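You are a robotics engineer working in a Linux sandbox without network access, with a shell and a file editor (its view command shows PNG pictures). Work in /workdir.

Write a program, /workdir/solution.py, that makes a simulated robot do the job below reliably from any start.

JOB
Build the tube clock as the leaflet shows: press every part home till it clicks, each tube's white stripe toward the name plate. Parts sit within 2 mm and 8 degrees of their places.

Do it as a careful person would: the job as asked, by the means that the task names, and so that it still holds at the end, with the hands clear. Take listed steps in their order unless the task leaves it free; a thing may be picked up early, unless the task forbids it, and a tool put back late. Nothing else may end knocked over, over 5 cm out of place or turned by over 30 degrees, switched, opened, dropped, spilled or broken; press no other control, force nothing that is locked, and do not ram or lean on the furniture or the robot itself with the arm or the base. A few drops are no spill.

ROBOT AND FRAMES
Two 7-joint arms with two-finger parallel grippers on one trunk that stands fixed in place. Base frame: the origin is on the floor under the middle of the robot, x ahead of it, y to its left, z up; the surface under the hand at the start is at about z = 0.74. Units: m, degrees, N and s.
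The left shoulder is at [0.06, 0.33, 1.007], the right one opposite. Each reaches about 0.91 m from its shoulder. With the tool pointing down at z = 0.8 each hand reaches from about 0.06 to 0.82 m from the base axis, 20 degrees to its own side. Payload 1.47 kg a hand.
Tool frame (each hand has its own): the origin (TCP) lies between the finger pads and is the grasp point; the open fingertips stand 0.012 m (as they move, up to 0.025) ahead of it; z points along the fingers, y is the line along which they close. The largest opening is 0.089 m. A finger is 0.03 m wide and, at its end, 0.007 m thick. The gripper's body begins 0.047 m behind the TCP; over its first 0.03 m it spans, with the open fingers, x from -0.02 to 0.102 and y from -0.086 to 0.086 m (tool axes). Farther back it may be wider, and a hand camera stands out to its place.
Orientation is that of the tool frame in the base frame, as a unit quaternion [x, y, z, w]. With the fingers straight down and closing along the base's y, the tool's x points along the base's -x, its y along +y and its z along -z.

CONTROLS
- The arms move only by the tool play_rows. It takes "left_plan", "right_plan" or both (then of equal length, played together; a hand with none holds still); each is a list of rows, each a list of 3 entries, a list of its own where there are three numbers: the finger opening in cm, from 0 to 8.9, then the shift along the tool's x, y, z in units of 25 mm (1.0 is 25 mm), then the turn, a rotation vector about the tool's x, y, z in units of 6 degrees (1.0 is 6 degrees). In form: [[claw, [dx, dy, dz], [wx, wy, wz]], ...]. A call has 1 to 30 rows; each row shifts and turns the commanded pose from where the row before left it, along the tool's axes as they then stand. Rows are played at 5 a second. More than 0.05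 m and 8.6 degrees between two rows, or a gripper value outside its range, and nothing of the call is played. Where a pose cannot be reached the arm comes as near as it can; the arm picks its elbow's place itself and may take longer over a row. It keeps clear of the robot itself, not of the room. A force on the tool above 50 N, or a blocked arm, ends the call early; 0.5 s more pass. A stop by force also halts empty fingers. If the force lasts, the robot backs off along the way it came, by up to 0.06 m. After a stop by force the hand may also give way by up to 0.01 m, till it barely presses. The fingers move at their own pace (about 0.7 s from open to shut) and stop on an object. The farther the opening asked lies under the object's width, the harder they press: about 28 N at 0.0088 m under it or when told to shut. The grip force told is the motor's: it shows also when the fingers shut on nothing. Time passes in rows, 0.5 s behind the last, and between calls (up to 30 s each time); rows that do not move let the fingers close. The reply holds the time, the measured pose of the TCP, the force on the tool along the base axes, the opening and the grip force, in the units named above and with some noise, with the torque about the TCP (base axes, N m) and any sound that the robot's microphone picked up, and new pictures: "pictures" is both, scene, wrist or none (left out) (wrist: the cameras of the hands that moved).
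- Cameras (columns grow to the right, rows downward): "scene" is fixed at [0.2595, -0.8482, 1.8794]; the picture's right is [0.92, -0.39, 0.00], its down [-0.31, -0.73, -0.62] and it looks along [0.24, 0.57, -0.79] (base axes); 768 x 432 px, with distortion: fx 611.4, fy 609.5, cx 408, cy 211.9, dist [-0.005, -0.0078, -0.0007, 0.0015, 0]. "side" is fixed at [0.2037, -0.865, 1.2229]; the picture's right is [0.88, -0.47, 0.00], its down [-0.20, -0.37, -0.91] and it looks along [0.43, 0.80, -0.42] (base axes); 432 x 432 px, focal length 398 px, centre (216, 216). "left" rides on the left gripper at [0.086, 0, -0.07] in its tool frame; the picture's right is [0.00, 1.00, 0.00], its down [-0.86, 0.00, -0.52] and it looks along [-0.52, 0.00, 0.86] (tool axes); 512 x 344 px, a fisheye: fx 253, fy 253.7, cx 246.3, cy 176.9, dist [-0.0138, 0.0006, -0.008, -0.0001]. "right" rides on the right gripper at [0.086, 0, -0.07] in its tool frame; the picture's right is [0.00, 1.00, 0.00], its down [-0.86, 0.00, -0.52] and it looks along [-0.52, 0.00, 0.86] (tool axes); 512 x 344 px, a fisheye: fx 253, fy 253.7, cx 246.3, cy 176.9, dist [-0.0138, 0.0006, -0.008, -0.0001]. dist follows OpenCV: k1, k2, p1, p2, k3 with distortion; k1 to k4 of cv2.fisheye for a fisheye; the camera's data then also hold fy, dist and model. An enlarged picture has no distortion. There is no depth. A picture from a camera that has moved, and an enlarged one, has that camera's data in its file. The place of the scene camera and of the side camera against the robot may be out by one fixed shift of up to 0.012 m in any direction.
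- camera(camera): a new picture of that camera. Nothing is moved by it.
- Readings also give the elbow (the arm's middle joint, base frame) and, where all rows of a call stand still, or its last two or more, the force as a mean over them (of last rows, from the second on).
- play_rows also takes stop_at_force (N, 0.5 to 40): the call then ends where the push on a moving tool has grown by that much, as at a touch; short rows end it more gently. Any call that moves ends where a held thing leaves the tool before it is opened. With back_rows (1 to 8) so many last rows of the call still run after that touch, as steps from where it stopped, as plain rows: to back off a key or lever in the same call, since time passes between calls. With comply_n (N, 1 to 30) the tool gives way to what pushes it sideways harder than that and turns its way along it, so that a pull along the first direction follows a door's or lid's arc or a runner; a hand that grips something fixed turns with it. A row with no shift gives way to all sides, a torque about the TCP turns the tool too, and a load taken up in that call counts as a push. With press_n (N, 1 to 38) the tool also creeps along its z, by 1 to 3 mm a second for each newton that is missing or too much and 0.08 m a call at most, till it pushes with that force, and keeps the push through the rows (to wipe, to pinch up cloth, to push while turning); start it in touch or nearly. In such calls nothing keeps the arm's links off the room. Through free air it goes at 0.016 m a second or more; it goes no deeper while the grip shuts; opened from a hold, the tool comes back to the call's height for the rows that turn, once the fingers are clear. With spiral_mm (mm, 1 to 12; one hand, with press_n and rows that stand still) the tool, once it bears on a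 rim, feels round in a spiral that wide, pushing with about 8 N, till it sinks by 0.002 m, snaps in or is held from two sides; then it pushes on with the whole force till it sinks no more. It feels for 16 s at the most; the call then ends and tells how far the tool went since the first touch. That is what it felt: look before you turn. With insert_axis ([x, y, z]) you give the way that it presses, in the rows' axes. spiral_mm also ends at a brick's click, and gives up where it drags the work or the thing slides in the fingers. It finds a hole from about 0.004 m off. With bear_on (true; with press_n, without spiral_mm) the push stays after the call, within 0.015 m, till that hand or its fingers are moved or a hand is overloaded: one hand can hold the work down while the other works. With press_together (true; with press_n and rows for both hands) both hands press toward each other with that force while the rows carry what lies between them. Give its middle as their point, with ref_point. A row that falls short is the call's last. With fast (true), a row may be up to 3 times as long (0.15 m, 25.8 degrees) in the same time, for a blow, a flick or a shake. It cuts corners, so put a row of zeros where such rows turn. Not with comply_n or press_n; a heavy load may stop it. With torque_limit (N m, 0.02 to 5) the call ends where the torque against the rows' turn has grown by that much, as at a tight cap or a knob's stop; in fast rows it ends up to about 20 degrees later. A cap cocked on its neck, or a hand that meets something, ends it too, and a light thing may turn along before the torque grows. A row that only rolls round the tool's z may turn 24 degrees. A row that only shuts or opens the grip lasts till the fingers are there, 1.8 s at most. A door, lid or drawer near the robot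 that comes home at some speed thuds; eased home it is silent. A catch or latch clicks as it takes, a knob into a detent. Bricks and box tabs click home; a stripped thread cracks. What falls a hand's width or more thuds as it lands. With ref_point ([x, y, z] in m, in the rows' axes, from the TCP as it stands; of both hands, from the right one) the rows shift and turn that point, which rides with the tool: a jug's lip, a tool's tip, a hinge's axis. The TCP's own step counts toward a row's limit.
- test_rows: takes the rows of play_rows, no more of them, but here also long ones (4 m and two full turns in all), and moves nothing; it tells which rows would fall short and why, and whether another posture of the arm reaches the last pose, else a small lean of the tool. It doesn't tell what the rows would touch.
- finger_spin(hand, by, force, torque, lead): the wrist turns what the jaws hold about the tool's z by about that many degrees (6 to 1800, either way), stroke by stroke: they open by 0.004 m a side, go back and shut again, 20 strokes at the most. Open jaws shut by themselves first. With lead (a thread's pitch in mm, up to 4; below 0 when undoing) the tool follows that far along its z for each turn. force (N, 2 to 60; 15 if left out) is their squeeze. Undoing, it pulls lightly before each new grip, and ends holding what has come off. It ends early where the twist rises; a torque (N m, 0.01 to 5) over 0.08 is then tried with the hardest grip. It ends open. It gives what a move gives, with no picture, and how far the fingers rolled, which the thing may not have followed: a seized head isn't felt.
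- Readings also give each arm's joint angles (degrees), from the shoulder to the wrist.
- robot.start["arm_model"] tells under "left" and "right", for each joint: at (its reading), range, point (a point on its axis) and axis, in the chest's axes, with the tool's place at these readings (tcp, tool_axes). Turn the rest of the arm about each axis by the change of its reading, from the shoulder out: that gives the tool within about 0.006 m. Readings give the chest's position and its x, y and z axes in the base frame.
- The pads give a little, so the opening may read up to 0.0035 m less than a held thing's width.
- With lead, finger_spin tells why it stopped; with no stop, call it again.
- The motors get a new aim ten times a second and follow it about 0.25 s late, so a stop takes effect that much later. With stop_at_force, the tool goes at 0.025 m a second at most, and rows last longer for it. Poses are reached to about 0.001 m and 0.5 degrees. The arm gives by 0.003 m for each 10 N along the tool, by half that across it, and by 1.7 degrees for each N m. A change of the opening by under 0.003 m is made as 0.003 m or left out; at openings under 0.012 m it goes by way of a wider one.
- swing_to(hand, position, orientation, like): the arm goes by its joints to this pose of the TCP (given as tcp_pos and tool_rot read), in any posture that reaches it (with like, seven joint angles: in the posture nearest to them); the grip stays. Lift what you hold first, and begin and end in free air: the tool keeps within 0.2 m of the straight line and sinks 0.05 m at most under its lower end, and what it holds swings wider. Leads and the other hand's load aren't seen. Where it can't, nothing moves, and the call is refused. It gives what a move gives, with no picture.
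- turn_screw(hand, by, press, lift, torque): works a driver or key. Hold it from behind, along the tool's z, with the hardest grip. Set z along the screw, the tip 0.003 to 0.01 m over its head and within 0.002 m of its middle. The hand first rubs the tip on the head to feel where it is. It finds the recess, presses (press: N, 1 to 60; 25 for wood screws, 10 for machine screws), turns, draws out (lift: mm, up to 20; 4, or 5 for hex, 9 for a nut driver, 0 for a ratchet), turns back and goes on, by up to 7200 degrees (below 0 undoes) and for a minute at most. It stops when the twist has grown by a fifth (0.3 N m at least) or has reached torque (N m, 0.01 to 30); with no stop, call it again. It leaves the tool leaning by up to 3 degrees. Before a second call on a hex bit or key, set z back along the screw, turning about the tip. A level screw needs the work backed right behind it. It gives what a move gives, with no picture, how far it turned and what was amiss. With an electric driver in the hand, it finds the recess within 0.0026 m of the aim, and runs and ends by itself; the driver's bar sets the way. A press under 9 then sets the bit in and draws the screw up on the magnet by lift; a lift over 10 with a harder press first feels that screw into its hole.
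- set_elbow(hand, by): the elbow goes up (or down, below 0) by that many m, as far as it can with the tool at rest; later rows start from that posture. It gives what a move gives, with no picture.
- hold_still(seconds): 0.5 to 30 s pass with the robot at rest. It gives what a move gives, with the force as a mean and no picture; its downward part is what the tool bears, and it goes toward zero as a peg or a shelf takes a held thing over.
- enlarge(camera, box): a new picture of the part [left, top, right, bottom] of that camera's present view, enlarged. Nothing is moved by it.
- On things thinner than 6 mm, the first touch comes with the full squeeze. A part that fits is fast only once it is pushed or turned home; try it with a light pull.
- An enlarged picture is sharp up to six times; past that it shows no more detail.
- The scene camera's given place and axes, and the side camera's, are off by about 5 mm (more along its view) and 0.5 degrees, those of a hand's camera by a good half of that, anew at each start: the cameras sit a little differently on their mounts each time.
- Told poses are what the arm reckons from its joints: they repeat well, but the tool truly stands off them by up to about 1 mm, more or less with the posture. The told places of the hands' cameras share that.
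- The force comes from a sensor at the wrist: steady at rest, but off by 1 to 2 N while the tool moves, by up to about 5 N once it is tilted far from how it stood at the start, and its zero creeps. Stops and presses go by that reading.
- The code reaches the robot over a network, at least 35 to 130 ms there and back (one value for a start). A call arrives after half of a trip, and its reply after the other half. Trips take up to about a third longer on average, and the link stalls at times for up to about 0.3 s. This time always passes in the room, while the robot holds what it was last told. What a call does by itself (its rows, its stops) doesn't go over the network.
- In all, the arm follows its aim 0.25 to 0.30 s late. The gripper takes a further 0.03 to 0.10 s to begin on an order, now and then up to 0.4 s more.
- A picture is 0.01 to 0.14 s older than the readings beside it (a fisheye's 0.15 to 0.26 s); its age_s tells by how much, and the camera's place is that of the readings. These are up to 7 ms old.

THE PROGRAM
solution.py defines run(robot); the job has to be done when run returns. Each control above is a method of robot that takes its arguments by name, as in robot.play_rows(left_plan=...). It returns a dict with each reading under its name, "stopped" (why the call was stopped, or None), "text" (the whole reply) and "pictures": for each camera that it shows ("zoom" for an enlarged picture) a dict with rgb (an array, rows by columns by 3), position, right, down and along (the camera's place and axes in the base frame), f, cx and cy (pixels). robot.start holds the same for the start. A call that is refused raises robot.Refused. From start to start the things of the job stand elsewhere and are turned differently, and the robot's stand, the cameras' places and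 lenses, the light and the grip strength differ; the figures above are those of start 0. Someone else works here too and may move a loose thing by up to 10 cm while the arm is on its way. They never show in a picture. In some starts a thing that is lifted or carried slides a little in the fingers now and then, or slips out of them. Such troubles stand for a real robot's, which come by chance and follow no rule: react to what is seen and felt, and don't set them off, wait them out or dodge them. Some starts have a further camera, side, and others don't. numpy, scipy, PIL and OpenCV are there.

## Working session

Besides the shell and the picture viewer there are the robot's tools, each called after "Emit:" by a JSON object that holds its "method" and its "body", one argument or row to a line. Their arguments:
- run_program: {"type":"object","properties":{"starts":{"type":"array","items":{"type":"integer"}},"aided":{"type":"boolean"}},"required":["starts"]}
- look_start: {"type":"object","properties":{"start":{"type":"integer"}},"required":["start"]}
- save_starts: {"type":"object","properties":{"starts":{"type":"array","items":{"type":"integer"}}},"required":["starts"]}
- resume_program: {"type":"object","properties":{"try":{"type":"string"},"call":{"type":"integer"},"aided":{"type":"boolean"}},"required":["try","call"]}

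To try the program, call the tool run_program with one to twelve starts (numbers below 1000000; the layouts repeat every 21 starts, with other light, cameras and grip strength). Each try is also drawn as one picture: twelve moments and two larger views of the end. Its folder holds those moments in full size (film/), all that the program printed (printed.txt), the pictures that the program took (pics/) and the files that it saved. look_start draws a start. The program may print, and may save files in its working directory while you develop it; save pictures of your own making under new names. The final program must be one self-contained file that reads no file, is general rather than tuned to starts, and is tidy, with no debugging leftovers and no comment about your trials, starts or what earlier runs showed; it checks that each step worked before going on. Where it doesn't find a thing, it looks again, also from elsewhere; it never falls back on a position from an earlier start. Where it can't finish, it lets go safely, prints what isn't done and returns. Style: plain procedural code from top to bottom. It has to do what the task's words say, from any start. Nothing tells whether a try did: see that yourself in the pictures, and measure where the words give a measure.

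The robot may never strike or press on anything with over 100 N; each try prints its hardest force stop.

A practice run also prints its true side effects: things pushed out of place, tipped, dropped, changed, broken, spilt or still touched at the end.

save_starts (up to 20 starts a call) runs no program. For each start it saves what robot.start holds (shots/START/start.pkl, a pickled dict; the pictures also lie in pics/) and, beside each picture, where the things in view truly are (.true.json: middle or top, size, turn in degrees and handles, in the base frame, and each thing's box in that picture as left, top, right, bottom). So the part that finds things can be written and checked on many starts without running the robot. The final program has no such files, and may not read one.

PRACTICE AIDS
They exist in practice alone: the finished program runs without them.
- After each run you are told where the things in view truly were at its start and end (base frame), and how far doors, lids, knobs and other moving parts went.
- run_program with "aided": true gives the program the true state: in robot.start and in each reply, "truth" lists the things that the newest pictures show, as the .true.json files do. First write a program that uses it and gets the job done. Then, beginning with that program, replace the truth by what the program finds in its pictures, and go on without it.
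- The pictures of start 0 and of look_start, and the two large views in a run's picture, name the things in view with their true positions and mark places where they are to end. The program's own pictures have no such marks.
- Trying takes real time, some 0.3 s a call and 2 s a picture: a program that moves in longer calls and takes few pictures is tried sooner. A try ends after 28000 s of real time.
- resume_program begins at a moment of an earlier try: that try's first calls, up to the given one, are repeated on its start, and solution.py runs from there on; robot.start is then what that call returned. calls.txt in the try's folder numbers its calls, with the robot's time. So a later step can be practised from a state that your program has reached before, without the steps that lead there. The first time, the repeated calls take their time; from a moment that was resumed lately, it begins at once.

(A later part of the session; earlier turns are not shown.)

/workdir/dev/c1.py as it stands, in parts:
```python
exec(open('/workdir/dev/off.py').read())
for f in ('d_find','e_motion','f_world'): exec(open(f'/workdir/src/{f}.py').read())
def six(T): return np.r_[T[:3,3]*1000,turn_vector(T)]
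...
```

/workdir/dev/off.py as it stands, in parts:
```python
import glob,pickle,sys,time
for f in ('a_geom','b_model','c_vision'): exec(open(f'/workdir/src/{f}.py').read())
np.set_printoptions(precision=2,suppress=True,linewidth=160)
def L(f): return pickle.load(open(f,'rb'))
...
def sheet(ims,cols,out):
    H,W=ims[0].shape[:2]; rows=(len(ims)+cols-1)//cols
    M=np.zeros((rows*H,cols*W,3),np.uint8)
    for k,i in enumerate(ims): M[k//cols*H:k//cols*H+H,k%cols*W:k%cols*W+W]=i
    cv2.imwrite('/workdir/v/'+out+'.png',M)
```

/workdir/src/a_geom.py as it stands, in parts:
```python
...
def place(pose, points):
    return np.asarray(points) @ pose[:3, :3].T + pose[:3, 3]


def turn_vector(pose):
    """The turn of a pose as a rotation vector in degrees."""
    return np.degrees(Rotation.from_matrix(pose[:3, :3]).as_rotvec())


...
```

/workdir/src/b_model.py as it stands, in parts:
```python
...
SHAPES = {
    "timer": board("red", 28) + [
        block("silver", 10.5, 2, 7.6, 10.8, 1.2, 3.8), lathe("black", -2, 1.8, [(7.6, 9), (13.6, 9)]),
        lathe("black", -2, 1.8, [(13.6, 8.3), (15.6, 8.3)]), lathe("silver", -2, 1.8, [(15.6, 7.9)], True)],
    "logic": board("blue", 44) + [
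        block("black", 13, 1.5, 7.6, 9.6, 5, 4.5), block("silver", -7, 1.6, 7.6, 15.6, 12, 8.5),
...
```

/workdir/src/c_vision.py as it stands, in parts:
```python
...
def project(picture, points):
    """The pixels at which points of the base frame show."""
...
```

Emit:
{"method": "run_program", "body": {
  "starts": [1,2,4,7,9,10,12,13,15,18]
}}

```text
start 1: the program ran to its end; ended at 1588 s after 1030 calls; force stops 0; side effects: none; picture: runs/020_start1/film.png
truly, at the start (base frame, m): clock plinth middle [0.589, 0.07, 0.76], turned -90.0 degrees; logic module middle [0.433, 0.082, 0.748], turned -71.0 degrees; timer module middle [0.733, 0.32, 0.748], turned 169.0 degrees; power module middle [0.457, 0.366, 0.75], turned -165.0 degrees; buzzer module middle [0.714, 0.003, 0.749], turned -158.0 degrees; smoked hood middle [0.441, -0.257, 0.753], turned 139.0 degrees; brass knob middle [0.556, -0.101, 0.748], turned 19.0 degrees; brass knob middle [0.693, 0.152, 0.748], turned -120.0 degrees; dot lamp middle [0.59, 0.362, 0.762], turned -50.0 degrees; dot lamp middle [0.716, 0.045, 0.762], turned -144.0 degrees; glow tube middle [0.519, 0.54, 0.771], turned -16.0 degrees; glow tube middle [0.595, 0.458, 0.771], turned -106.0 degrees; glow tube middle [0.513, 0.607, 0.771], turned 57.0 degrees; glow tube middle [0.69, -0.071, 0.771], turned 138.0 degrees; glow tube middle [0.577, -0.255, 0.771], turned 72.0 degrees; glow tube middle [0.456, 0.007, 0.771], turned 159.0 degrees
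truly, at the end (base frame, m): clock plinth middle [0.585, 0.07, 0.76], turned -91.0 degrees; logic module middle [0.611, 0.124, 0.772], turned -90.0 degrees; timer module middle [0.611, 0.08, 0.772], turned -91.0 degrees; power module middle [0.61, 0.04, 0.774], turned -90.0 degrees; buzzer module middle [0.45, 0.105, 0.749], turned 41.0 degrees; smoked hood middle [0.444, -0.256, 0.753], turned 139.0 degrees; brass knob middle [0.787, 0.119, 0.751], turned 4.0 degrees; brass knob middle [0.612, 0.178, 0.777], turned 144.0 degrees; dot lamp middle [0.557, 0.028, 0.786], turned -142.0 degrees; dot lamp middle [0.558, 0.114, 0.786], turned -100.0 degrees; glow tube middle [0.556, -0.03, 0.795], turned -90.0 degrees; glow tube middle [0.559, 0.142, 0.795], turned -91.0 degrees; glow tube middle [0.557, 0.0, 0.795], turned -92.0 degrees; glow tube middle [0.558, 0.086, 0.795], turned -91.0 degrees; glow tube middle [0.557, 0.056, 0.795], turned -88.0 degrees; glow tube middle [0.559, 0.172, 0.795], turned -91.0 degrees
Setback: the buzzer did not click in
Setback: the plinth is not where it was
Setback: the right arm was held up: it fell short
Setback: the right arm was held up: it fell short
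Setback: the knob slipped
Setback: there is no way to take the knob
Setback: there is no way to take the knob
The clock is built.

start 2: the program ran to its end; ended at 1073 s after 715 calls; force stops 0; side effects: none; picture: runs/020_start2/film.png
truly, at the start (base frame, m): clock plinth middle [0.589, 0.02, 0.76], turned -90.0 degrees; logic module middle [0.74, 0.01, 0.748], turned -53.0 degrees; timer module middle [0.698, 0.17, 0.748], turned -158.0 degrees; power module middle [0.791, 0.119, 0.75], turned -92.0 degrees; buzzer module middle [0.748, 0.231, 0.749], turned -156.0 degrees; smoked hood middle [0.485, -0.424, 0.753], turned -164.0 degrees; brass knob middle [0.617, 0.222, 0.748], turned 59.0 degrees; brass knob middle [0.747, 0.159, 0.748], turned 86.0 degrees; dot lamp middle [0.453, 0.217, 0.762], turned -75.0 degrees; dot lamp middle [0.698, -0.081, 0.762], turned 13.0 degrees; glow tube middle [0.635, 0.43, 0.771], turned 142.0 degrees; glow tube middle [0.715, 0.097, 0.771], turned -167.0 degrees; glow tube middle [0.473, -0.015, 0.771], turned -140.0 degrees; glow tube middle [0.76, -0.263, 0.771], turned -102.0 degrees; glow tube middle [0.741, -0.142, 0.771], turned -52.0 degrees; glow tube middle [0.579, -0.18, 0.771], turned 101.0 degrees
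truly, at the end (base frame, m): clock plinth middle [0.585, 0.02, 0.76], turned -90.0 degrees; logic module middle [0.611, 0.074, 0.772], turned -90.0 degrees; timer module middle [0.611, 0.03, 0.772], turned -90.0 degrees; power module middle [0.611, -0.01, 0.773], turned -89.0 degrees; buzzer module middle [0.611, -0.046, 0.773], turned -89.0 degrees; smoked hood middle [0.611, 0.02, 0.777], turned -90.0 degrees; brass knob middle [0.611, 0.128, 0.777], turned 157.0 degrees; brass knob middle [0.611, -0.088, 0.777], turned -14.0 degrees; dot lamp middle [0.558, 0.063, 0.786], turned -177.0 degrees; dot lamp middle [0.558, -0.023, 0.786], turned 84.0 degrees; glow tube middle [0.558, 0.121, 0.795], turned -90.0 degrees; glow tube middle [0.558, 0.035, 0.795], turned -91.0 degrees; glow tube middle [0.558, -0.051, 0.795], turned -90.0 degrees; glow tube middle [0.558, -0.081, 0.795], turned -90.0 degrees; glow tube middle [0.558, 0.005, 0.795], turned -84.0 degrees; glow tube middle [0.558, 0.091, 0.795], turned -90.0 degrees
The clock is built.

start 4: the program ran to its end; ended at 1145 s after 781 calls; force stops 0; side effects: none; picture: runs/020_start4/film.png
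truly, at the start (base frame, m): clock plinth middle [0.586, -0.039, 0.76], turned -88.0 degrees; logic module middle [0.792, 0.238, 0.748], turned -89.0 degrees; timer module middle [0.579, 0.181, 0.748], turned -141.0 degrees; power module middle [0.688, -0.025, 0.75], turned 130.0 degrees; buzzer module middle [0.438, 0.154, 0.749], turned -39.0 degrees; smoked hood middle [0.555, -0.412, 0.753], turned -97.0 degrees; brass knob middle [0.716, -0.146, 0.748], turned -140.0 degrees; brass knob middle [0.443, 0.045, 0.748], turned -39.0 degrees; dot lamp middle [0.716, 0.054, 0.762], turned -85.0 degrees; dot lamp middle [0.674, -0.092, 0.762], turned 72.0 degrees; glow tube middle [0.506, 0.309, 0.771], turned 10.0 degrees; glow tube middle [0.454, 0.343, 0.771], turned 65.0 degrees; glow tube middle [0.615, 0.25, 0.771], turned -151.0 degrees; glow tube middle [0.739, 0.012, 0.771], turned 32.0 degrees; glow tube middle [0.516, -0.213, 0.771], turned -110.0 degrees; glow tube middle [0.447, -0.101, 0.771], turned 106.0 degrees
truly, at the end (base frame, m): clock plinth middle [0.582, -0.039, 0.76], turned -88.0 degrees; logic module middle [0.606, 0.016, 0.772], turned -88.0 degrees; timer module middle [0.608, -0.028, 0.772], turned -87.0 degrees; power module middle [0.609, -0.069, 0.774], turned -88.0 degrees; buzzer module middle [0.611, -0.104, 0.772], turned -88.0 degrees; smoked hood middle [0.608, -0.038, 0.777], turned -88.0 degrees; brass knob middle [0.604, 0.07, 0.777], turned -52.0 degrees; brass knob middle [0.612, -0.146, 0.777], turned 50.0 degrees; dot lamp middle [0.557, -0.083, 0.786], turned -166.0 degrees; dot lamp middle [0.554, 0.003, 0.786], turned -132.0 degrees; glow tube middle [0.558, -0.111, 0.795], turned -97.0 degrees; glow tube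 middle [0.556, -0.055, 0.795], turned -92.0 degrees; glow tube middle [0.559, -0.141, 0.795], turned -88.0 degrees; glow tube middle [0.553, 0.031, 0.795], turned -89.0 degrees; glow tube middle [0.555, -0.025, 0.795], turned -88.0 degrees; glow tube middle [0.552, 0.061, 0.795], turned -99.0 degrees
Setback: the hood did not click in
The clock is built.

start 7: the program ran to its end; ended at 2258 s after 1533 calls; force stops 0; side effects: none; picture: runs/020_start7/film.png
truly, at the start (base frame, m): clock plinth middle [0.46, -0.014, 0.76], turned 15.0 degrees; logic module middle [0.462, 0.22, 0.748], turned 63.0 degrees; timer module middle [0.783, 0.263, 0.748], turned -90.0 degrees; power module middle [0.43, -0.14, 0.75], turned 141.0 degrees; buzzer module middle [0.607, 0.33, 0.749], turned 46.0 degrees; smoked hood middle [0.708, -0.528, 0.753], turned -16.0 degrees; brass knob middle [0.791, 0.124, 0.748], turned 94.0 degrees; brass knob middle [0.762, 0.043, 0.748], turned 110.0 degrees; dot lamp middle [0.47, 0.287, 0.762], turned -165.0 degrees; dot lamp middle [0.675, -0.215, 0.762], turned 52.0 degrees; glow tube middle [0.525, 0.164, 0.771], turned -65.0 degrees; glow tube middle [0.691, -0.018, 0.771], turned 61.0 degrees; glow tube middle [0.779, 0.347, 0.771], turned 65.0 degrees; glow tube middle [0.475, -0.236, 0.771], turned 94.0 degrees; glow tube middle [0.597, -0.166, 0.771], turned 32.0 degrees; glow tube middle [0.554, -0.413, 0.771], turned 13.0 degrees
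truly, at the end (base frame, m): clock plinth middle [0.458, -0.012, 0.76], turned 16.0 degrees; logic module middle [0.399, -0.002, 0.772], turned 15.0 degrees; timer module middle [0.442, 0.01, 0.772], turned 16.0 degrees; power module middle [0.48, 0.021, 0.773], turned 16.0 degrees; buzzer module middle [0.515, 0.031, 0.773], turned 15.0 degrees; smoked hood middle [0.451, 0.013, 0.777], turned -164.0 degrees; brass knob middle [0.347, -0.016, 0.777], turned -85.0 degrees; brass knob middle [0.555, 0.042, 0.777], turned 119.0 degrees; dot lamp middle [0.424, -0.05, 0.786], turned -74.0 degrees; dot lamp middle [0.507, -0.027, 0.786], turned -131.0 degrees; glow tube middle [0.419, 0.149, 0.771], turned -78.0 degrees; glow tube middle [0.48, -0.034, 0.795], turned 16.0 degrees; glow tube middle [0.368, -0.066, 0.795], turned 17.0 degrees; glow tube middle [0.534, -0.019, 0.795], turned 16.0 degrees; glow tube middle [0.397, -0.058, 0.795], turned 15.0 degrees; glow tube middle [0.451, -0.042, 0.795], turned 15.0 degrees
Setback: it found no way there; nothing moved
Setback: the buzzer did not click in
Setback: the knob slipped
Setback: the tube did not come within reach
Setback: the tube did not come within reach
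The clock is built.

start 9: the program ran to its end; ended at 1625 s after 1082 calls; force stops 0; side effects: none; picture: runs/020_start9/film.png
truly, at the start (base frame, m): clock plinth middle [0.517, 0.03, 0.76], turned 157.0 degrees; logic module middle [0.64, 0.455, 0.748], turned -3.0 degrees; timer module middle [0.714, 0.514, 0.748], turned -159.0 degrees; power module middle [0.506, 0.176, 0.75], turned 13.0 degrees; buzzer module middle [0.579, 0.472, 0.749], turned 11.0 degrees; smoked hood middle [0.456, -0.188, 0.753], turned 1.0 degrees; brass knob middle [0.695, 0.134, 0.748], turned -56.0 degrees; brass knob middle [0.794, -0.243, 0.748], turned -126.0 degrees; dot lamp middle [0.674, 0.238, 0.762], turned 21.0 degrees; dot lamp middle [0.727, -0.001, 0.762], turned -179.0 degrees; glow tube middle [0.55, 0.559, 0.771], turned -175.0 degrees; glow tube middle [0.626, 0.34, 0.771], turned 102.0 degrees; glow tube middle [0.609, 0.213, 0.771], turned 48.0 degrees; glow tube middle [0.77, -0.036, 0.771], turned 164.0 degrees; glow tube middle [0.569, -0.113, 0.771], turned 127.0 degrees; glow tube middle [0.654, -0.242, 0.771], turned 10.0 degrees
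truly, at the end (base frame, m): clock plinth middle [0.51, 0.034, 0.76], turned 156.0 degrees; logic module middle [0.549, -0.012, 0.772], turned 156.0 degrees; timer module middle [0.509, 0.006, 0.772], turned 155.0 degrees; power module middle [0.472, 0.023, 0.773], turned 156.0 degrees; buzzer module middle [0.578, 0.471, 0.749], turned -2.0 degrees; smoked hood middle [0.5, 0.01, 0.777], turned 156.0 degrees; brass knob middle [0.401, 0.055, 0.777], turned -79.0 degrees; brass knob middle [0.598, -0.035, 0.777], turned -176.0 degrees; dot lamp middle [0.561, 0.041, 0.786], turned -141.0 degrees; dot lamp middle [0.482, 0.076, 0.786], turned -71.0 degrees; glow tube middle [0.43, 0.1, 0.795], turned 156.0 degrees; glow tube middle [0.586, 0.029, 0.795], turned 146.0 degrees; glow tube middle [0.535, 0.052, 0.795], turned 155.0 degrees; glow tube middle [0.508, 0.065, 0.795], turned 157.0 degrees; glow tube middle [0.614, 0.017, 0.795], turned 155.0 degrees; glow tube middle [0.457, 0.088, 0.795], turned 156.0 degrees
Setback: the buzzer did not click in
Setback: the buzzer did not come within reach
Setback: the power did not click in
The clock is built.

start 10: the program ran to its end; ended at 975 s after 668 calls; force stops 0; side effects: none; picture: runs/020_start10/film.png
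truly, at the start (base frame, m): clock plinth middle [0.47, -0.061, 0.76], turned -170.0 degrees; logic module middle [0.598, 0.084, 0.748], turned 1.0 degrees; timer module middle [0.738, 0.11, 0.748], turned -50.0 degrees; power module middle [0.451, 0.123, 0.75], turned -110.0 degrees; buzzer module middle [0.614, 0.382, 0.749], turned -139.0 degrees; smoked hood middle [0.438, -0.35, 0.753], turned -84.0 degrees; brass knob middle [0.842, 0.152, 0.748], turned 149.0 degrees; brass knob middle [0.579, -0.182, 0.748], turned -44.0 degrees; dot lamp middle [0.744, 0.181, 0.762], turned 60.0 degrees; dot lamp middle [0.515, -0.308, 0.762], turned 38.0 degrees; glow tube middle [0.691, 0.028, 0.771], turned 15.0 degrees; glow tube middle [0.49, 0.327, 0.771], turned -40.0 degrees; glow tube middle [0.618, 0.151, 0.771], turned 76.0 degrees; glow tube middle [0.653, -0.071, 0.771], turned 87.0 degrees; glow tube middle [0.588, -0.396, 0.771], turned -126.0 degrees; glow tube middle [0.52, -0.269, 0.771], turned 26.0 degrees
truly, at the end (base frame, m): clock plinth middle [0.467, -0.061, 0.76], turned -170.0 degrees; logic module middle [0.524, -0.078, 0.772], turned -171.0 degrees; timer module middle [0.481, -0.085, 0.772], turned -170.0 degrees; power module middle [0.441, -0.092, 0.773], turned -170.0 degrees; buzzer module middle [0.406, -0.098, 0.772], turned -170.0 degrees; smoked hood middle [0.471, -0.087, 0.777], turned 10.0 degrees; brass knob middle [0.577, -0.068, 0.777], turned 57.0 degrees; brass knob middle [0.365, -0.105, 0.777], turned -101.0 degrees; dot lamp middle [0.504, -0.027, 0.786], turned 62.0 degrees; dot lamp middle [0.42, -0.042, 0.786], turned -108.0 degrees; glow tube middle [0.363, -0.052, 0.795], turned -170.0 degrees; glow tube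 middle [0.392, -0.047, 0.795], turned -169.0 degrees; glow tube middle [0.447, -0.037, 0.795], turned -170.0 degrees; glow tube middle [0.532, -0.022, 0.795], turned -169.0 degrees; glow tube middle [0.562, -0.017, 0.795], turned -170.0 degrees; glow tube middle [0.477, -0.032, 0.795], turned -171.0 degrees
The clock is built.

start 12: the program ran to its end; ended at 1624 s after 1070 calls; force stops 0; side effects: none; picture: runs/020_start12/film.png
truly, at the start (base frame, m): clock plinth middle [0.53, -0.056, 0.76], turned -85.0 degrees; logic module middle [0.739, -0.067, 0.748], turned -45.0 degrees; timer module middle [0.585, 0.328, 0.748], turned -174.0 degrees; power module middle [0.418, 0.126, 0.75], turned -154.0 degrees; buzzer module middle [0.558, 0.279, 0.749], turned 160.0 degrees; smoked hood middle [0.506, -0.411, 0.753], turned 170.0 degrees; brass knob middle [0.56, -0.316, 0.748], turned -178.0 degrees; brass knob middle [0.732, 0.116, 0.748], turned 116.0 degrees; dot lamp middle [0.553, 0.423, 0.762], turned 133.0 degrees; dot lamp middle [0.439, -0.306, 0.762], turned 44.0 degrees; glow tube middle [0.863, 0.34, 0.771], turned -134.0 degrees; glow tube middle [0.509, 0.163, 0.771], turned 77.0 degrees; glow tube middle [0.827, 0.199, 0.771], turned 118.0 degrees; glow tube middle [0.749, -0.393, 0.771], turned -29.0 degrees; glow tube middle [0.674, 0.042, 0.771], turned 75.0 degrees; glow tube middle [0.659, -0.436, 0.771], turned 123.0 degrees
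truly, at the end (base frame, m): clock plinth middle [0.527, -0.057, 0.76], turned -85.0 degrees; logic module middle [0.548, -0.001, 0.772], turned -85.0 degrees; timer module middle [0.552, -0.045, 0.772], turned -84.0 degrees; power module middle [0.555, -0.084, 0.773], turned -84.0 degrees; buzzer module middle [0.559, 0.279, 0.749], turned 169.0 degrees; smoked hood middle [0.553, -0.054, 0.777], turned -85.0 degrees; brass knob middle [0.562, -0.162, 0.777], turned -75.0 degrees; brass knob middle [0.543, 0.053, 0.777], turned 176.0 degrees; dot lamp middle [0.496, -0.017, 0.786], turned -147.0 degrees; dot lamp middle [0.504, -0.102, 0.786], turned 132.0 degrees; glow tube middle [0.506, -0.13, 0.795], turned -85.0 degrees; glow tube middle [0.509, -0.16, 0.795], turned -83.0 degrees; glow tube middle [0.49, 0.041, 0.795], turned -94.0 degrees; glow tube middle [0.498, -0.044, 0.795], turned -84.0 degrees; glow tube middle [0.493, 0.011, 0.795], turned -84.0 degrees; glow tube middle [0.501, -0.074, 0.795], turned -85.0 degrees
Setback: the timer did not click in
Setback: the left arm was held up: it fell short
Setback: the left arm was held up: it fell short
Setback: the hood did not click in
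Setback: the hood did not click in
The clock is built.

start 13: the program ran to its end; ended at 1903 s after 1222 calls; force stops 0; side effects: none; picture: runs/020_start13/film.png
truly, at the start (base frame, m): clock plinth middle [0.448, 0.057, 0.76], turned -61.0 degrees; logic module middle [0.477, 0.373, 0.748], turned 68.0 degrees; timer module middle [0.511, 0.524, 0.748], turned 7.0 degrees; power module middle [0.746, 0.419, 0.75], turned -27.0 degrees; buzzer module middle [0.732, 0.142, 0.749], turned -10.0 degrees; smoked hood middle [0.583, -0.205, 0.753], turned -79.0 degrees; brass knob middle [0.751, -0.259, 0.748], turned -160.0 degrees; brass knob middle [0.455, 0.238, 0.748], turned 168.0 degrees; dot lamp middle [0.747, 0.184, 0.762], turned -128.0 degrees; dot lamp middle [0.462, -0.266, 0.762], turned 106.0 degrees; glow tube middle [0.633, 0.193, 0.771], turned -82.0 degrees; glow tube middle [0.638, 0.498, 0.771], turned -72.0 degrees; glow tube middle [0.684, 0.162, 0.771], turned 36.0 degrees; glow tube middle [0.76, -0.051, 0.771], turned -34.0 degrees; glow tube middle [0.592, 0.186, 0.771], turned -4.0 degrees; glow tube middle [0.516, -0.118, 0.771], turned 59.0 degrees
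truly, at the end (base frame, m): clock plinth middle [0.44, 0.054, 0.76], turned -62.0 degrees; logic module middle [0.437, 0.114, 0.772], turned -62.0 degrees; timer module middle [0.458, 0.075, 0.772], turned -62.0 degrees; power module middle [0.477, 0.039, 0.773], turned -62.0 degrees; buzzer module middle [0.494, 0.007, 0.773], turned -62.0 degrees; smoked hood middle [0.462, -0.282, 0.757], turned -83.0 degrees; brass knob middle [0.514, -0.03, 0.777], turned -46.0 degrees; brass knob middle [0.412, 0.161, 0.777], turned 86.0 degrees; dot lamp middle [0.396, 0.079, 0.786], turned 10.0 degrees; dot lamp middle [0.423, -0.272, 0.748], turned 96.0 degrees; glow tube middle [0.409, 0.054, 0.795], turned -62.0 degrees; glow tube middle [0.383, 0.104, 0.795], turned -65.0 degrees; glow tube middle [0.369, 0.13, 0.795], turned -62.0 degrees; glow tube middle [0.76, -0.051, 0.771], turned -34.0 degrees; glow tube middle [0.596, 0.184, 0.771], turned 8.0 degrees; glow tube middle [0.423, 0.028, 0.795], turned -70.0 degrees
Setback: the buzzer did not click in
Setback: the fingers did not get the hood
Setback: the hood did not click in
Setback: the hood slipped
Setback: the lamp has moved
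Setback: the fingers did not get the lamp
Setback: the tube did not click in
Setback: the plinth is not where it was
Setback: the plinth is not where it was
Setback: the plinth is not where it was
The clock is built.

start 15: the program ran to its end; ended at 1053 s after 690 calls; force stops 0; side effects: none; picture: runs/020_start15/film.png
truly, at the start (base frame, m): clock plinth middle [0.455, -0.088, 0.76], turned -178.0 degrees; logic module middle [0.72, -0.033, 0.748], turned 10.0 degrees; timer module middle [0.517, 0.024, 0.748], turned -36.0 degrees; power module middle [0.448, 0.121, 0.75], turned -178.0 degrees; buzzer module middle [0.763, 0.331, 0.749], turned 131.0 degrees; smoked hood middle [0.442, -0.348, 0.753], turned -36.0 degrees; brass knob middle [0.835, -0.317, 0.748], turned 32.0 degrees; brass knob middle [0.652, -0.075, 0.748], turned -2.0 degrees; dot lamp middle [0.686, 0.222, 0.745], turned 78.0 degrees; dot lamp middle [0.724, -0.279, 0.762], turned 163.0 degrees; glow tube middle [0.465, 0.274, 0.771], turned -163.0 degrees; glow tube middle [0.509, 0.411, 0.771], turned -34.0 degrees; glow tube middle [0.694, 0.069, 0.771], turned 140.0 degrees; glow tube middle [0.809, -0.395, 0.771], turned -8.0 degrees; glow tube middle [0.624, -0.212, 0.771], turned -51.0 degrees; glow tube middle [0.543, -0.213, 0.771], turned 170.0 degrees
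truly, at the end (base frame, m): clock plinth middle [0.454, -0.089, 0.76], turned -178.0 degrees; logic module middle [0.508, -0.113, 0.772], turned -178.0 degrees; timer module middle [0.465, -0.114, 0.772], turned -178.0 degrees; power module middle [0.425, -0.116, 0.774], turned -179.0 degrees; buzzer module middle [0.388, -0.117, 0.773], turned -178.0 degrees; smoked hood middle [0.454, -0.115, 0.777], turned 2.0 degrees; brass knob middle [0.346, -0.118, 0.777], turned -151.0 degrees; brass knob middle [0.562, -0.112, 0.777], turned -169.0 degrees; dot lamp middle [0.41, -0.063, 0.786], turned 40.0 degrees; dot lamp middle [0.496, -0.061, 0.786], turned 141.0 degrees; glow tube middle [0.382, -0.064, 0.795], turned -177.0 degrees; glow tube middle [0.352, -0.065, 0.795], turned -178.0 degrees; glow tube middle [0.554, -0.059, 0.795], turned -178.0 degrees; glow tube middle [0.438, -0.062, 0.795], turned -178.0 degrees; glow tube middle [0.468, -0.062, 0.795], turned -175.0 degrees; glow tube middle [0.524, -0.06, 0.795], turned 180.0 degrees
The clock is built.

start 18: the program ran to its end; ended at 1190 s after 773 calls; force stops 0; side effects: none; picture: runs/020_start18/film.png
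truly, at the start (base frame, m): clock plinth middle [0.513, -0.033, 0.76], turned 74.0 degrees; logic module middle [0.547, 0.351, 0.748], turned 15.0 degrees; timer module middle [0.585, 0.177, 0.748], turned 133.0 degrees; power module middle [0.663, -0.062, 0.75], turned 101.0 degrees; buzzer module middle [0.539, 0.215, 0.749], turned 91.0 degrees; smoked hood middle [0.496, -0.419, 0.753], turned 84.0 degrees; brass knob middle [0.729, 0.315, 0.748], turned -5.0 degrees; brass knob middle [0.62, -0.221, 0.748], turned 153.0 degrees; dot lamp middle [0.767, 0.157, 0.762], turned -63.0 degrees; dot lamp middle [0.67, -0.414, 0.764], turned 14.0 degrees; glow tube middle [0.633, 0.397, 0.771], turned -107.0 degrees; glow tube middle [0.43, 0.202, 0.771], turned 1.0 degrees; glow tube middle [0.639, 0.033, 0.771], turned 69.0 degrees; glow tube middle [0.751, -0.328, 0.771], turned 175.0 degrees; glow tube middle [0.703, 0.023, 0.771], turned 24.0 degrees; glow tube middle [0.716, -0.173, 0.771], turned -40.0 degrees
truly, at the end (base frame, m): clock plinth middle [0.507, -0.032, 0.76], turned 77.0 degrees; logic module middle [0.47, -0.078, 0.772], turned 77.0 degrees; timer module middle [0.48, -0.036, 0.772], turned 77.0 degrees; power module middle [0.489, 0.003, 0.773], turned 76.0 degrees; buzzer module middle [0.497, 0.038, 0.772], turned 77.0 degrees; smoked hood middle [0.482, -0.026, 0.777], turned 77.0 degrees; brass knob middle [0.507, 0.079, 0.777], turned 59.0 degrees; brass knob middle [0.457, -0.131, 0.777], turned 164.0 degrees; dot lamp middle [0.524, -0.08, 0.786], turned -77.0 degrees; dot lamp middle [0.543, 0.004, 0.786], turned 7.0 degrees; glow tube middle [0.537, -0.023, 0.795], turned 76.0 degrees; glow tube middle [0.557, 0.06, 0.795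], turned 77.0 degrees; glow tube middle [0.53, -0.053, 0.795], turned 80.0 degrees; glow tube middle [0.55, 0.031, 0.795], turned 77.0 degrees; glow tube middle [0.517, -0.107, 0.795], turned 76.0 degrees; glow tube middle [0.51, -0.136, 0.795], turned 78.0 degrees
Setback: no lamp is where it was seen
Setback: the lamp has moved
The clock is built.
```

```bash
cd /workdir; for s in 1 2 4 ; do echo "#### $s"; grep -E "PUSH|!!!|SKIP" runs/020_start$s/log.txt | sed 's/ STOP it sank and bears again, or / /; s/  PUSH//' | cut -c1-215; done
```

```text
#### 1
 180.1  timer l  8:5.2(0.6,0.1) s16:-0.1(0.0,0.4)snap  2:-0.1(0.0,0.4)
 229.1  logic l  8:5.4(0.7,0.1) s16:-0.2(-0.1,-0.1)snap  2:-0.2(-0.1,-0.2)
 331.5  buzzer l  8:8.0(1.4,1.6) s16:7.3(-6.9,-3.8) w10:7.2(-7.0,-2.1) 2:7.2(-9.4,-3.3)
 352.4  buzzer l  8:7.1(2.0,0.6) s16:0.4(1.0,3.7)  14:0.5(1.4,5.8) 20:0.5(1.5,5.9) 26:0.4(1.6,6.0) 32:-0.0(1.6,6.0) 2:0.0(-0.7,3.0)
 377.3  buzzer l  8:6.6(-0.6,-0.5) s16:0.1(8.0,-15.2) 14:0.1(8.3,-14.0) 20:0.1(8.4,-14.0) 26:-0.0(8.4,-13.8) 32:-0.1(8.4,-13.8) 2:-0.1(6.2,-16.0)
 379.7 !!!!! Setback('the buzzer did not click in')
 470.7 !!!!! Setback('the plinth is not where it was')
 561.1 !!!!! Setback('the plinth is not where it was')
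 561.1 SKIP ('buzzer', np.float64(0.066))
 617.9  power l  8:5.4(0.8,0.2) s16:0.5(-0.1,-0.1)snap  2:0.5(-0.1,-0.1)
 654.9 !!!!! Setback('the right arm was held up: it fell short')
 747.3 !!!!! Setback('the right arm was held up: it fell short')
 840.2 !!!!! Setback('the right arm was held up: it fell short')
 840.2 SKIP ('hood', np.float64(0.0))
 888.2 !!!!! Setback('the knob slipped')
 977.1  knob l  8:0.7(0.6,0.5) 14:0.7(0.5,0.5) 20:-1.8(0.6,0.4)snap 2:-2.0(0.1,-1.5)
 987.9 !!!!! Setback('there is no way to take the knob')
1038.0 !!!!! Setback('there is no way to take the knob')
1087.0 !!!!! Setback('there is no way to take the knob')
1087.0 SKIP ('knob', np.float64(0.108))
1138.2  lamp l  8:0.7(0.3,0.3) 14:0.5(0.3,0.3) 20:-0.4(0.3,0.0)snap 2:-0.3(0.3,0.2)
1186.7  lamp l  8:0.6(0.3,0.2) 14:0.5(0.2,0.3) 20:-0.3(0.2,0.1)snap 2:-0.3(-0.1,-0.5)
1241.3  tube l  8:1.1(0.5,-0.7) 14:1.0(0.3,-0.3) 20:0.0(0.5,-0.3)snap 2:0.1(0.3,-0.8)
1304.6  tube l  8:1.4(-0.1,0.5) 14:1.3(-0.0,0.8) 20:0.2(-0.0,0.2)snap 2:0.2(-0.0,0.3)
1408.0  tube l  8:-0.1(0.5,-0.2)snap 2:-0.1(0.4,-0.2)
1472.2  tube r  8:4.9(0.8,-0.1) s16:-0.1(0.1,0.3)snap  2:-0.1(0.3,0.2)
1537.9  tube l  8:5.5(0.5,0.5) s16:1.4(0.9,-0.6) 14:0.2(1.0,-0.5)snap 2:0.2(0.9,-0.6)
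1582.1  tube l  8:1.5(0.8,0.4) 14:1.4(0.7,0.5) 20:0.4(0.5,0.1)snap 2:0.4(0.4,-0.2)
#### 2
 190.0  timer l  8:6.1(0.7,-0.4) s16:4.4(-1.0,-1.4)  w10:3.4(-1.2,-0.9) 14:3.0(-1.2,-1.0) 20:-0.6(-0.7,-0.7)snap 2:-0.3(-0.7,-0.7)
 281.1  logic l  8:6.1(0.5,0.6) s16:0.7(-0.8,-0.6)snap  2:0.7(-0.8,-0.6)
 336.9  buzzer l  8:6.0(0.5,-0.6) s16:0.1(-0.1,-2.1)snap  2:0.1(0.0,-2.2)
 437.3  power l  8:6.0(1.0,0.9) s16:5.5(-1.6,-0.7)  w10:4.5(-0.9,-0.8) 2:4.9(-1.2,-0.8)
 457.8  power l  8:6.0(1.9,1.7) s16:-0.6(1.9,3.7)  14:-0.6(2.8,6.2) 20:-0.6(2.8,6.2) 26:-0.7(2.9,6.3) 32:-0.8(2.9,6.4) 2:-0.8(0.8,3.7)
 473.7  power l  8:4.6(-0.9,-0.9) s16:-0.6(-1.0,-1.0)snap  2:-0.6(-0.9,-1.0)
 518.3  hood r  8:1.2(-1.1,-0.1) 14:1.1(-1.0,-0.1) 20:-0.0(-1.5,-0.4)snap 2:0.1(-1.4,-0.5)
 569.6  knob l  8:10.5(1.0,1.4) s16:-1.3(-1.8,-0.7)snap  2:-1.3(-1.9,-0.6)
 616.2  knob l  8:2.4(-0.7,-0.3) 14:0.5(-0.6,-0.3) 20:-0.8(-0.9,-0.3)snap 2:-0.8(-0.8,-0.4)
 673.7  lamp l  8:5.0(-0.2,-0.3) s16:0.7(-0.4,-2.4)  14:-0.4(-0.3,-2.3) 20:-0.5(-0.3,-2.2) 26:-1.3(-0.4,-1.5)snap 2:-1.3(-0.3,-1.5)
 721.0  lamp r  8:0.6(-1.0,0.6) 14:0.5(-1.0,0.7) 20:-0.6(-0.7,0.4)snap 2:-0.6(-0.8,0.4)
 779.6  tube l  8:1.4(-0.8,-0.8) 14:1.0(-0.6,-0.5) 20:-0.1(-0.8,-0.6)snap 2:0.1(-0.9,-1.4)
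 832.1  tube r  8:0.0(-0.4,-1.2)snap 2:0.0(-0.5,-1.1)
 890.2  tube l  8:1.6(-0.9,-0.6) 14:1.0(-0.6,-0.3) 20:0.0(-0.8,-0.5)snap 2:-0.0(-0.7,-0.6)
 953.5  tube r  8:4.9(-0.3,0.1) s16:0.8(2.1,-0.3) 14:0.0(1.6,-0.3)snap 2:-0.0(1.3,-0.4)
1012.9  tube r  8:1.2(-0.5,-0.6) 14:1.3(-0.5,-0.1) 20:0.2(-0.6,-0.4)snap 2:0.2(-0.6,-0.4)
1067.2  tube r  8:1.2(-0.3,-0.0) 14:1.1(-0.3,0.0) 20:0.0(-0.3,0.2)snap 2:0.0(-0.2,0.2)
#### 4
 138.4  timer l  8:5.6(1.1,-0.2) s16:0.2(0.6,0.2)snap  2:0.2(0.6,0.2)
 222.5  logic l  8:8.6(0.3,-0.1) s16:3.2(0.5,-0.2)snap  2:3.2(0.5,-0.2)
 269.0  buzzer r  8:4.8(-0.3,-0.1) s16:-0.5(-0.8,-0.1)snap  2:-0.5(-0.8,-0.1)
 375.6  power r  8:7.9(-0.7,-0.1) s16:6.1(0.1,-0.1) w10:5.9(0.1,-0.1) 2:6.2(0.1,-0.0)
 388.9  power r  8:9.1(0.5,0.0) s16:3.5(-0.0,0.3)snap  2:3.5(-0.0,0.3)
 434.7  hood r  8:4.4(0.4,0.1) w10:4.1(0.0,0.1) 2:5.8(0.3,-0.2)
 446.7  hood r  8:4.0(1.0,-0.8) w10:4.0(1.1,-0.7) 2:4.2(1.0,-1.4)
 459.0  hood r  8:7.8(-1.8,0.1) w10:6.5(-2.2,0.4) 2:6.9(-1.4,-0.4)
 461.5 !!!!! Setback('the hood did not click in')
 556.3  hood r  8:1.0(-0.8,0.2) 14:1.0(-0.8,0.3) 20:-0.1(-1.1,0.1)snap 2:0.1(-1.2,0.0)
 599.8  knob r  8:1.1(-0.3,0.3) 14:0.9(-0.3,0.2) 20:-1.3(-0.3,0.3)snap 2:-1.4(-0.4,0.4)
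 651.5  knob r  8:0.5(-0.7,0.5) 14:0.4(-0.6,0.5) 20:-2.0(-0.5,0.6)snap 2:-2.1(-0.2,-0.2)
 698.0  lamp r  8:-0.4(-0.7,0.1) 14:-0.5(-0.8,0.1) 20:-1.6(-0.9,-0.2)snap 2:-1.6(-0.9,-0.4)
 751.1  lamp l  8:5.1(0.3,0.1) s16:-1.1(-0.7,-0.3)snap  2:-1.1(-0.7,-0.3)
 829.2  tube l  8:4.9(0.5,-0.1) s16:0.9(-0.4,-2.1) 14:0.7(-0.4,-2.2) 20:0.5(-0.4,-2.2) 26:-0.2(-0.1,-1.8)snap 2:-0.2(-0.1,-2.0)
 911.5  tube l  8:5.3(-0.1,-0.2) s16:0.2(-0.7,-0.0)snap  2:0.2(-0.7,-0.0)
 971.5  tube r  8:1.2(-0.1,0.2) 14:1.1(-0.2,0.3) 20:0.2(0.1,0.0)snap 2:0.2(-0.1,-0.1)
1019.2  tube l  8:1.6(-0.9,-0.7) 14:1.4(-0.5,-0.2) 20:0.2(-0.4,-0.4)snap 2:0.2(-0.5,-0.3)
1078.7  tube l  8:4.9(-0.0,-0.2) s16:1.0(-1.7,-2.1) 14:0.8(-1.7,-2.0) 20:-0.1(-0.9,-1.8)snap 2:-0.1(-0.7,-1.9)
1137.0  tube l  8:5.0(-0.1,-0.2) s16:0.3(-0.4,-0.1)snap  2:0.3(-0.4,-0.1)
```

```bash
cd /workdir; for s in 7 9 12 13 ; do echo "#### $s"; grep -E "PUSH|!!!|SKIP" runs/020_start$s/log.txt | sed 's/ STOP it sank and bears again, or / /; s/  PUSH//' | grep -vE "^ *[0-9.]+  (tube|lamp|knob) .  8:-?[012]\..*snap" | cut -c1-170; done
```

```text
#### 7
 125.2 !!!!! Refused('it found no way there; nothing moved')
 281.1  timer l  8:5.5(1.0,-0.2) s16:-0.0(0.7,-0.3)snap  2:-0.0(0.7,-0.4)
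 330.0  logic l  8:5.2(0.6,-0.2) s16:0.3(-0.0,-0.2)snap  2:0.3(-0.0,-0.2)
 394.2  buzzer l  8:6.1(0.7,-0.0) s16:-0.5(-8.5,6.8)  14:-0.6(-7.1,4.9) 20:-0.6(-6.9,4.8) 26:-0.6(-6.9,4.7) 32:-0.7(-6.9,4.7) 2:-0.6(-11.8,10.7)
 416.5  buzzer l  8:6.2(2.4,-1.9) s16:-0.7(0.4,-4.6)  14:-0.7(0.5,-4.9) 20:-0.7(0.7,-5.0) 26:-0.8(0.7,-5.1) 32:-0.8(0.7,-5.2) 2:-0.6(-2.5,-3.6)
 440.9  buzzer l  8:6.0(-0.7,1.9) s16:-0.5(-7.8,10.3)  14:-0.7(-6.5,8.5) 20:-0.7(-6.4,8.5) 26:-0.7(-6.4,8.4) 32:-0.7(-6.2,8.3) 2:-0.8(-11.1,13.7)
 443.4 !!!!! Setback('the buzzer did not click in')
 548.3  buzzer l  8:5.7(0.8,-0.5) s16:-0.0(-0.7,0.5)snap  2:-0.0(-0.7,0.5)
 597.9  power r  8:7.6(1.2,0.1) s16:1.5(0.3,0.0)snap  2:1.5(0.3,0.0)
 649.1  hood r  8:1.0(0.2,-0.3) 14:0.9(0.2,-0.2) 20:-0.3(0.1,-0.2)snap 2:-0.3(-0.4,-0.4)
 729.5 !!!!! Setback('the knob slipped')
1626.2 !!!!! Setback('the tube did not come within reach')
1943.3 !!!!! Setback('the tube did not come within reach')
2252.7 !!!!! Setback('the tube did not come within reach')
2252.7 SKIP ('tube', np.float64(0.101))
#### 9
 145.0  timer l  8:6.2(-1.3,-0.2) s16:-0.1(-0.2,-0.2)snap  2:-0.2(-0.2,-0.3)
 234.0  logic r  8:5.4(-0.9,-0.2) s16:-0.2(-0.1,-0.2)snap  2:-0.2(-0.1,-0.2)
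 287.2  buzzer l  8:-0.1(-1.4,0.1) 14:-0.2(-1.5,0.1) 20:-0.2(-1.6,0.2) 26:-0.2(-1.7,0.2) 32:-0.3(-1.8,0.2) 2:0.5(0.6,-1.1)
 303.8  buzzer l  8:-0.1(1.3,0.3) 14:-0.2(1.3,0.3) 20:-0.3(1.0,0.3) 26:-0.5(0.7,0.3) 32:-0.5(0.6,0.4) 2:0.1(1.6,0.3)
 320.4  buzzer l  8:-0.4(-1.9,-0.2) 14:-0.5(-2.0,-0.1) 20:-0.5(-2.0,-0.2) 26:-0.5(-2.0,-0.2) 32:-0.5(-2.1,-0.2) 2:-0.3(1.6,-1.5)
 322.9 !!!!! Setback('the buzzer did not click in')
 567.4 !!!!! Setback('the buzzer did not come within reach')
 660.9  buzzer l  8:0.9(-1.3,-0.4) 14:0.2(-1.6,-0.5) 20:-0.3(-2.0,-0.5) 26:-0.3(-2.0,-0.5) 32:-0.3(-2.1,-0.5) 2:-0.4(0.2,-1.1)
 677.7  buzzer l  8:-0.5(0.9,0.7) 14:-0.5(0.8,0.7) 20:-0.5(0.9,0.7) 26:-0.5(0.8,0.7) 32:-0.5(0.7,0.7) 2:-0.3(4.2,-0.3)
 699.5  buzzer l  8:5.9(-1.4,0.7) s16:-0.4(1.7,1.8)  14:-0.4(1.3,2.0) 20:-0.4(1.2,1.9) 26:-0.4(1.2,2.0) 32:-0.5(1.2,2.0) 2:-0.2(4.6,0.8)
 702.0 !!!!! Setback('the buzzer did not click in')
 702.0 SKIP ('buzzer', np.float64(0.066))
 772.2  power l  8:6.1(-1.8,0.9) s16:-0.7(-0.3,7.1)  14:-0.7(-2.6,7.7) 20:-0.8(-2.7,7.8) 26:-0.9(-2.8,7.7) 32:-1.0(-3.0,7.8) 2:-1.1(5.3,5.8)
 794.7  power l  8:5.5(-0.5,0.8) s16:-0.9(-0.2,4.7)  14:-1.3(-2.5,5.2) 20:-1.3(-2.4,5.3) 26:-1.4(-2.6,5.3) 32:-1.5(-2.6,5.3) 2:-1.1(3.7,4.1)
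 816.9  power l  8:5.5(-2.1,-0.0) s16:-1.2(-2.0,5.1)  14:-1.4(-4.2,5.6) 20:-1.4(-4.2,5.6) 26:-1.4(-4.2,5.6) 32:-1.5(-4.3,5.6) 2:-1.0(1.9,4.3)
 819.4 !!!!! Setback('the power did not click in')
 930.7  power l  8:6.4(-1.2,0.0) s16:-0.3(0.9,0.1)snap  2:-0.3(0.9,0.1)
 978.4  hood r  8:1.1(-0.8,-0.6) 14:1.1(-0.8,-0.6) 20:-0.0(-0.7,-0.1)snap 2:-0.0(-0.7,-0.1)
1310.7  tube l  8:5.0(-0.3,-0.3) s16:1.0(-0.6,-0.2) 14:1.0(-0.1,-0.4) 20:-0.1(-0.3,0.2)snap 2:-0.2(0.5,-0.0)
#### 12
 143.5  timer l  8:7.9(0.0,0.5) s16:6.4(-6.5,4.6) w10:6.2(-5.7,5.0) 2:6.3(-6.1,4.5)
 174.4  timer l  8:6.4(2.6,1.3) s16:-0.5(6.4,-5.2)  14:-0.6(6.7,-4.9) 20:-0.6(6.8,-5.0) 26:-0.6(6.7,-4.9) 32:-0.7(6.9,-4.9) 2:-0.6(1.6,-9.9)
 197.8  timer l  8:6.0(-1.3,-0.2) s16:-0.6(-1.8,6.6)  14:-0.9(0.2,8.7) 20:-0.9(0.2,8.8) 26:-0.9(0.3,8.7) 32:-1.0(0.3,8.9) 2:-0.6(-4.0,5.9)
 200.3 !!!!! Setback('the timer did not click in')
 311.2  timer l  8:5.7(1.0,-0.2) s16:-0.3(0.2,-0.1)snap  2:-0.3(0.2,-0.1)
 411.3  logic l  8:5.6(1.1,-0.4) s16:-0.0(0.2,-0.3)snap  2:-0.0(0.2,-0.3)
 443.9 !!!!! Setback('the left arm was held up: it fell short')
 535.5 !!!!! Setback('the left arm was held up: it fell short')
 624.5 !!!!! Setback('the left arm was held up: it fell short')
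 624.5 SKIP ('buzzer', np.float64(0.066))
 691.1  power r  8:5.6(-0.6,0.2) s16:0.2(0.1,0.1)snap  2:0.2(0.1,0.1)
 734.5  hood r  8:8.4(0.0,-0.8) w10:7.7(0.0,-0.7) 2:9.2(0.1,-0.8)
 747.5  hood r  8:11.8(-0.0,0.3) w10:10.1(0.5,0.5) 2:11.0(1.1,-0.2)
 759.8  hood r  8:12.7(-0.1,0.6) w10:12.6(-0.0,0.8) 2:13.0(0.1,-0.2)
 762.4 !!!!! Setback('the hood did not click in')
 857.3  hood r  8:9.7(-0.7,-0.5) w10:9.2(-1.0,-0.4) 2:10.9(-0.9,-1.0)
 869.3  hood r  8:9.1(-0.8,-0.6) w10:9.0(-0.8,-0.6) 2:9.5(-1.4,-1.5)
 881.7  hood r  8:13.6(-1.6,-0.6) w10:8.7(-1.6,-0.8) 2:9.6(-1.3,-1.3)
 884.3 !!!!! Setback('the hood did not click in')
 985.2  hood r  8:5.6(0.4,-0.1) w10:2.4(-0.8,-0.5) 14:1.1(-0.8,-0.2) 20:-0.2(-1.3,-0.3)snap 2:-0.2(-1.2,-0.3)
1086.1  knob r  8:6.0(0.1,-1.0) s16:-0.4(0.1,-2.5)snap  2:-0.4(0.1,-2.5)
1299.8  tube l  8:4.9(0.8,-0.5) s16:4.4(-0.5,-3.6) w10:0.9(-0.5,-3.0) 14:0.8(-0.5,-2.9) 20:-0.3(-0.6,-3.1)snap 2:-0.3(-0.4,-3.1)
#### 13
 132.5  timer l  8:5.3(1.0,0.3) s16:-0.5(0.5,0.2)snap  2:-0.5(0.5,0.2)
 183.7  logic l  8:4.9(1.4,0.0) s16:5.4(0.2,0.0)  w10:4.3(0.6,0.1) 2:5.4(-0.4,0.1)
 204.7  logic l  8:5.0(1.1,0.1) s16:-0.2(0.3,0.1)snap  2:-0.2(0.3,0.1)
 264.0  buzzer l  8:7.1(1.5,-0.0) s16:0.5(3.3,-4.6)  14:0.5(3.5,-4.4) 20:0.4(3.6,-4.4) 26:0.4(3.7,-4.4) 32:-0.7(3.9,-4.5) 2:-0.7(-3.7,-7.4)
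 286.1  buzzer l  8:5.8(2.3,0.9) s16:-0.9(-1.1,-4.3)  14:-1.0(0.9,-4.3) 20:-1.0(1.0,-4.3) 26:-1.0(1.0,-4.3) 32:-1.0(1.2,-4.2) 2:-1.0(-5.9,-6.9)
 315.2  buzzer l  8:5.0(-0.5,0.6) s16:-0.8(0.4,6.0)  14:-0.8(0.7,6.1) 20:-0.9(0.8,6.0) 26:-0.9(0.9,6.1) 32:-0.9(0.9,6.2) 2:-0.4(-5.7,5.4)
 317.6 !!!!! Setback('the buzzer did not click in')
 431.2  buzzer l  8:5.5(1.2,-0.1) s16:0.0(0.7,-0.3)snap  2:0.0(0.7,-0.3)
 487.8  power l  8:6.3(1.0,0.2) s16:0.0(-0.3,0.2)snap  2:0.0(-0.2,0.2)
 513.6 !!!!! Setback('the fingers did not get the hood')
 603.2  hood r  8:12.0(1.5,-0.6) w10:11.4(1.0,0.0) 2:11.8(1.1,-0.6)
 615.3  hood r  8:11.5(1.3,-0.3) w10:11.5(1.3,-0.2) 2:11.6(1.4,-1.1)
 627.2  hood r  8:15.3(-1.1,-0.2) w10:14.0(-1.2,0.5) 2:14.2(-0.8,-0.1)
 629.7 !!!!! Setback('the hood did not click in')
 697.6 !!!!! Setback('the fingers did not get the hood')
 697.6 SKIP ('hood', np.float64(0.0))
 748.5  knob l  8:6.2(-0.1,-0.3) s16:-0.6(-0.3,-2.8)snap  2:-0.6(-0.3,-2.7)
 815.1  knob r  8:5.0(0.2,-0.2) s16:-0.2(0.7,-2.7) 14:-0.3(0.7,-2.6) 20:-3.6(0.8,-2.6)snap 2:-3.6(0.8,-2.6)
 892.9 !!!!! Setback('the lamp has moved')
 953.5 !!!!! Setback('the fingers did not get the lamp')
1012.0 !!!!! Setback('the lamp has moved')
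1012.0 SKIP ('lamp', np.float64(0.043))
1139.2  tube l  8:5.2(0.5,0.4) s16:1.2(0.8,-2.2) 14:0.8(1.3,-2.1) 20:0.1(0.7,-2.4)snap 2:0.1(0.8,-2.3)
1405.2  tube l  8:3.0(-0.2,-0.7) s16:1.1(-0.1,-1.2) 14:1.0(0.1,-1.2) 20:-0.1(0.2,-1.0)snap 2:-0.1(0.1,-1.1)
1465.0  tube l  8:4.9(0.2,-0.4) s16:4.7(-2.1,-3.3) w10:4.6(-2.0,-3.2) 2:4.8(-2.3,-3.2)
1493.9  tube l  8:7.1(0.4,1.8) s16:4.4(-4.6,-4.4) w10:4.4(-4.1,-4.3) 2:4.7(-4.3,-3.6)
1516.2  tube l  8:7.1(-1.0,0.9) s16:6.7(-2.5,-8.8) w10:7.0(-4.2,-8.9) 2:7.2(-6.2,-9.0)
1518.8 !!!!! Setback('the tube did not click in')
1597.3 !!!!! Setback('the plinth is not where it was')
1679.7 !!!!! Setback('the plinth is not where it was')
1679.7 SKIP ('tube', np.float64(0.071))
1726.2 !!!!! Setback('the plinth is not where it was')
1810.1 !!!!! Setback('the plinth is not where it was')
1888.8 !!!!! Setback('the plinth is not where it was')
1888.8 SKIP ('tube', np.float64(0.101))
```

```bash
cd /workdir; cat > dev/h1.py <<'E'
exec(open('/workdir/dev/off.py').read())
for f in ('d_find','e_motion','f_world'): exec(open(f'/workdir/src/{f}.py').read())
def six(T): return np.r_[T[:3,3]*1000,turn_vector(T)]
def lay(z): z['layers']=cv2.split(cv2.GaussianBlur(z['rgb'].astype(np.float32),(0,0),0.8)); return z
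ims=[]
for g in sys.argv[3:]:
  for f in sorted(glob.glob(g)):
    z=L(f); k=z['load']['kind']; P=z['tool']@z['load']['held']
    im=z['rgb'].astype(float); im=np.clip((im/np.percentile(im,99))**0.6*255,0,255).astype(np.uint8)[...,::-1].copy()
    for _,V,tr in SHAPES[k]:
        if tr:
            h=cv2.convexHull(project(z,place(P,V)).astype(np.float32)); cv2.polylines(im,[np.round(h*16).astype(np.int32)],True,(0,255,0),1,cv2.LINE_AA,4)
    S=int(sys.argv[2]); im=cv2.resize(im,(S,S),interpolation=cv2.INTER_AREA); cv2.putText(im,f[9:-4],(3,14),0,0.5,(0,0,255),1); ims.append(im)
sheet(ims,int(sys.argv[1]),'a')
E
d=runs/020_start; python3 dev/h1.py 4 400 "${d}4/*[pk]_*logic*" "${d}4/*grip_power*" "${d}4/*check__power*" "${d}1/*grip_buzzer*" "${d}1/*check__buzzer*" 2>&1 | tail -1; ls ${d}4 | sed -n 15,50p | tr '\n' ' '
```

```text
TypeError: 'NoneType' object is not subscriptable
015_examin_timer.pkl 016_pick_timer.pkl 017_grip_timer.pkl 018_locate_timer.pkl 019_check__timer.pkl 020_examin_logic.pkl 021_pick_logic.pkl 022_grip_logic.pkl 023_examin_logic.pkl 024_pick_logic.pkl 025_grip_logic.pkl 026_locate_logic.pkl 027_check__logic.pkl 028_examin_buzzer.pkl 029_pick_buzzer.pkl 030_grip_buzzer.pkl 031_locate_buzzer.pkl 032_check__buzzer.pkl 033_examin_power.pkl 034_pick_power.pkl 035_grip_power.pkl 036_examin_power.pkl 037_pick_power.pkl 038_grip_power.pkl 039_locate_power.pkl 040_check__power.pkl 041_check__power.pkl 042_examin_hood.pkl 043_pick_hood.pkl 044_grip_hood.pkl 045_locate_hood.pkl 046_check__hood.pkl 047_check__hood.pkl 048_check__hood.pkl 049_wide.pkl 050_wide.pkl 
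```

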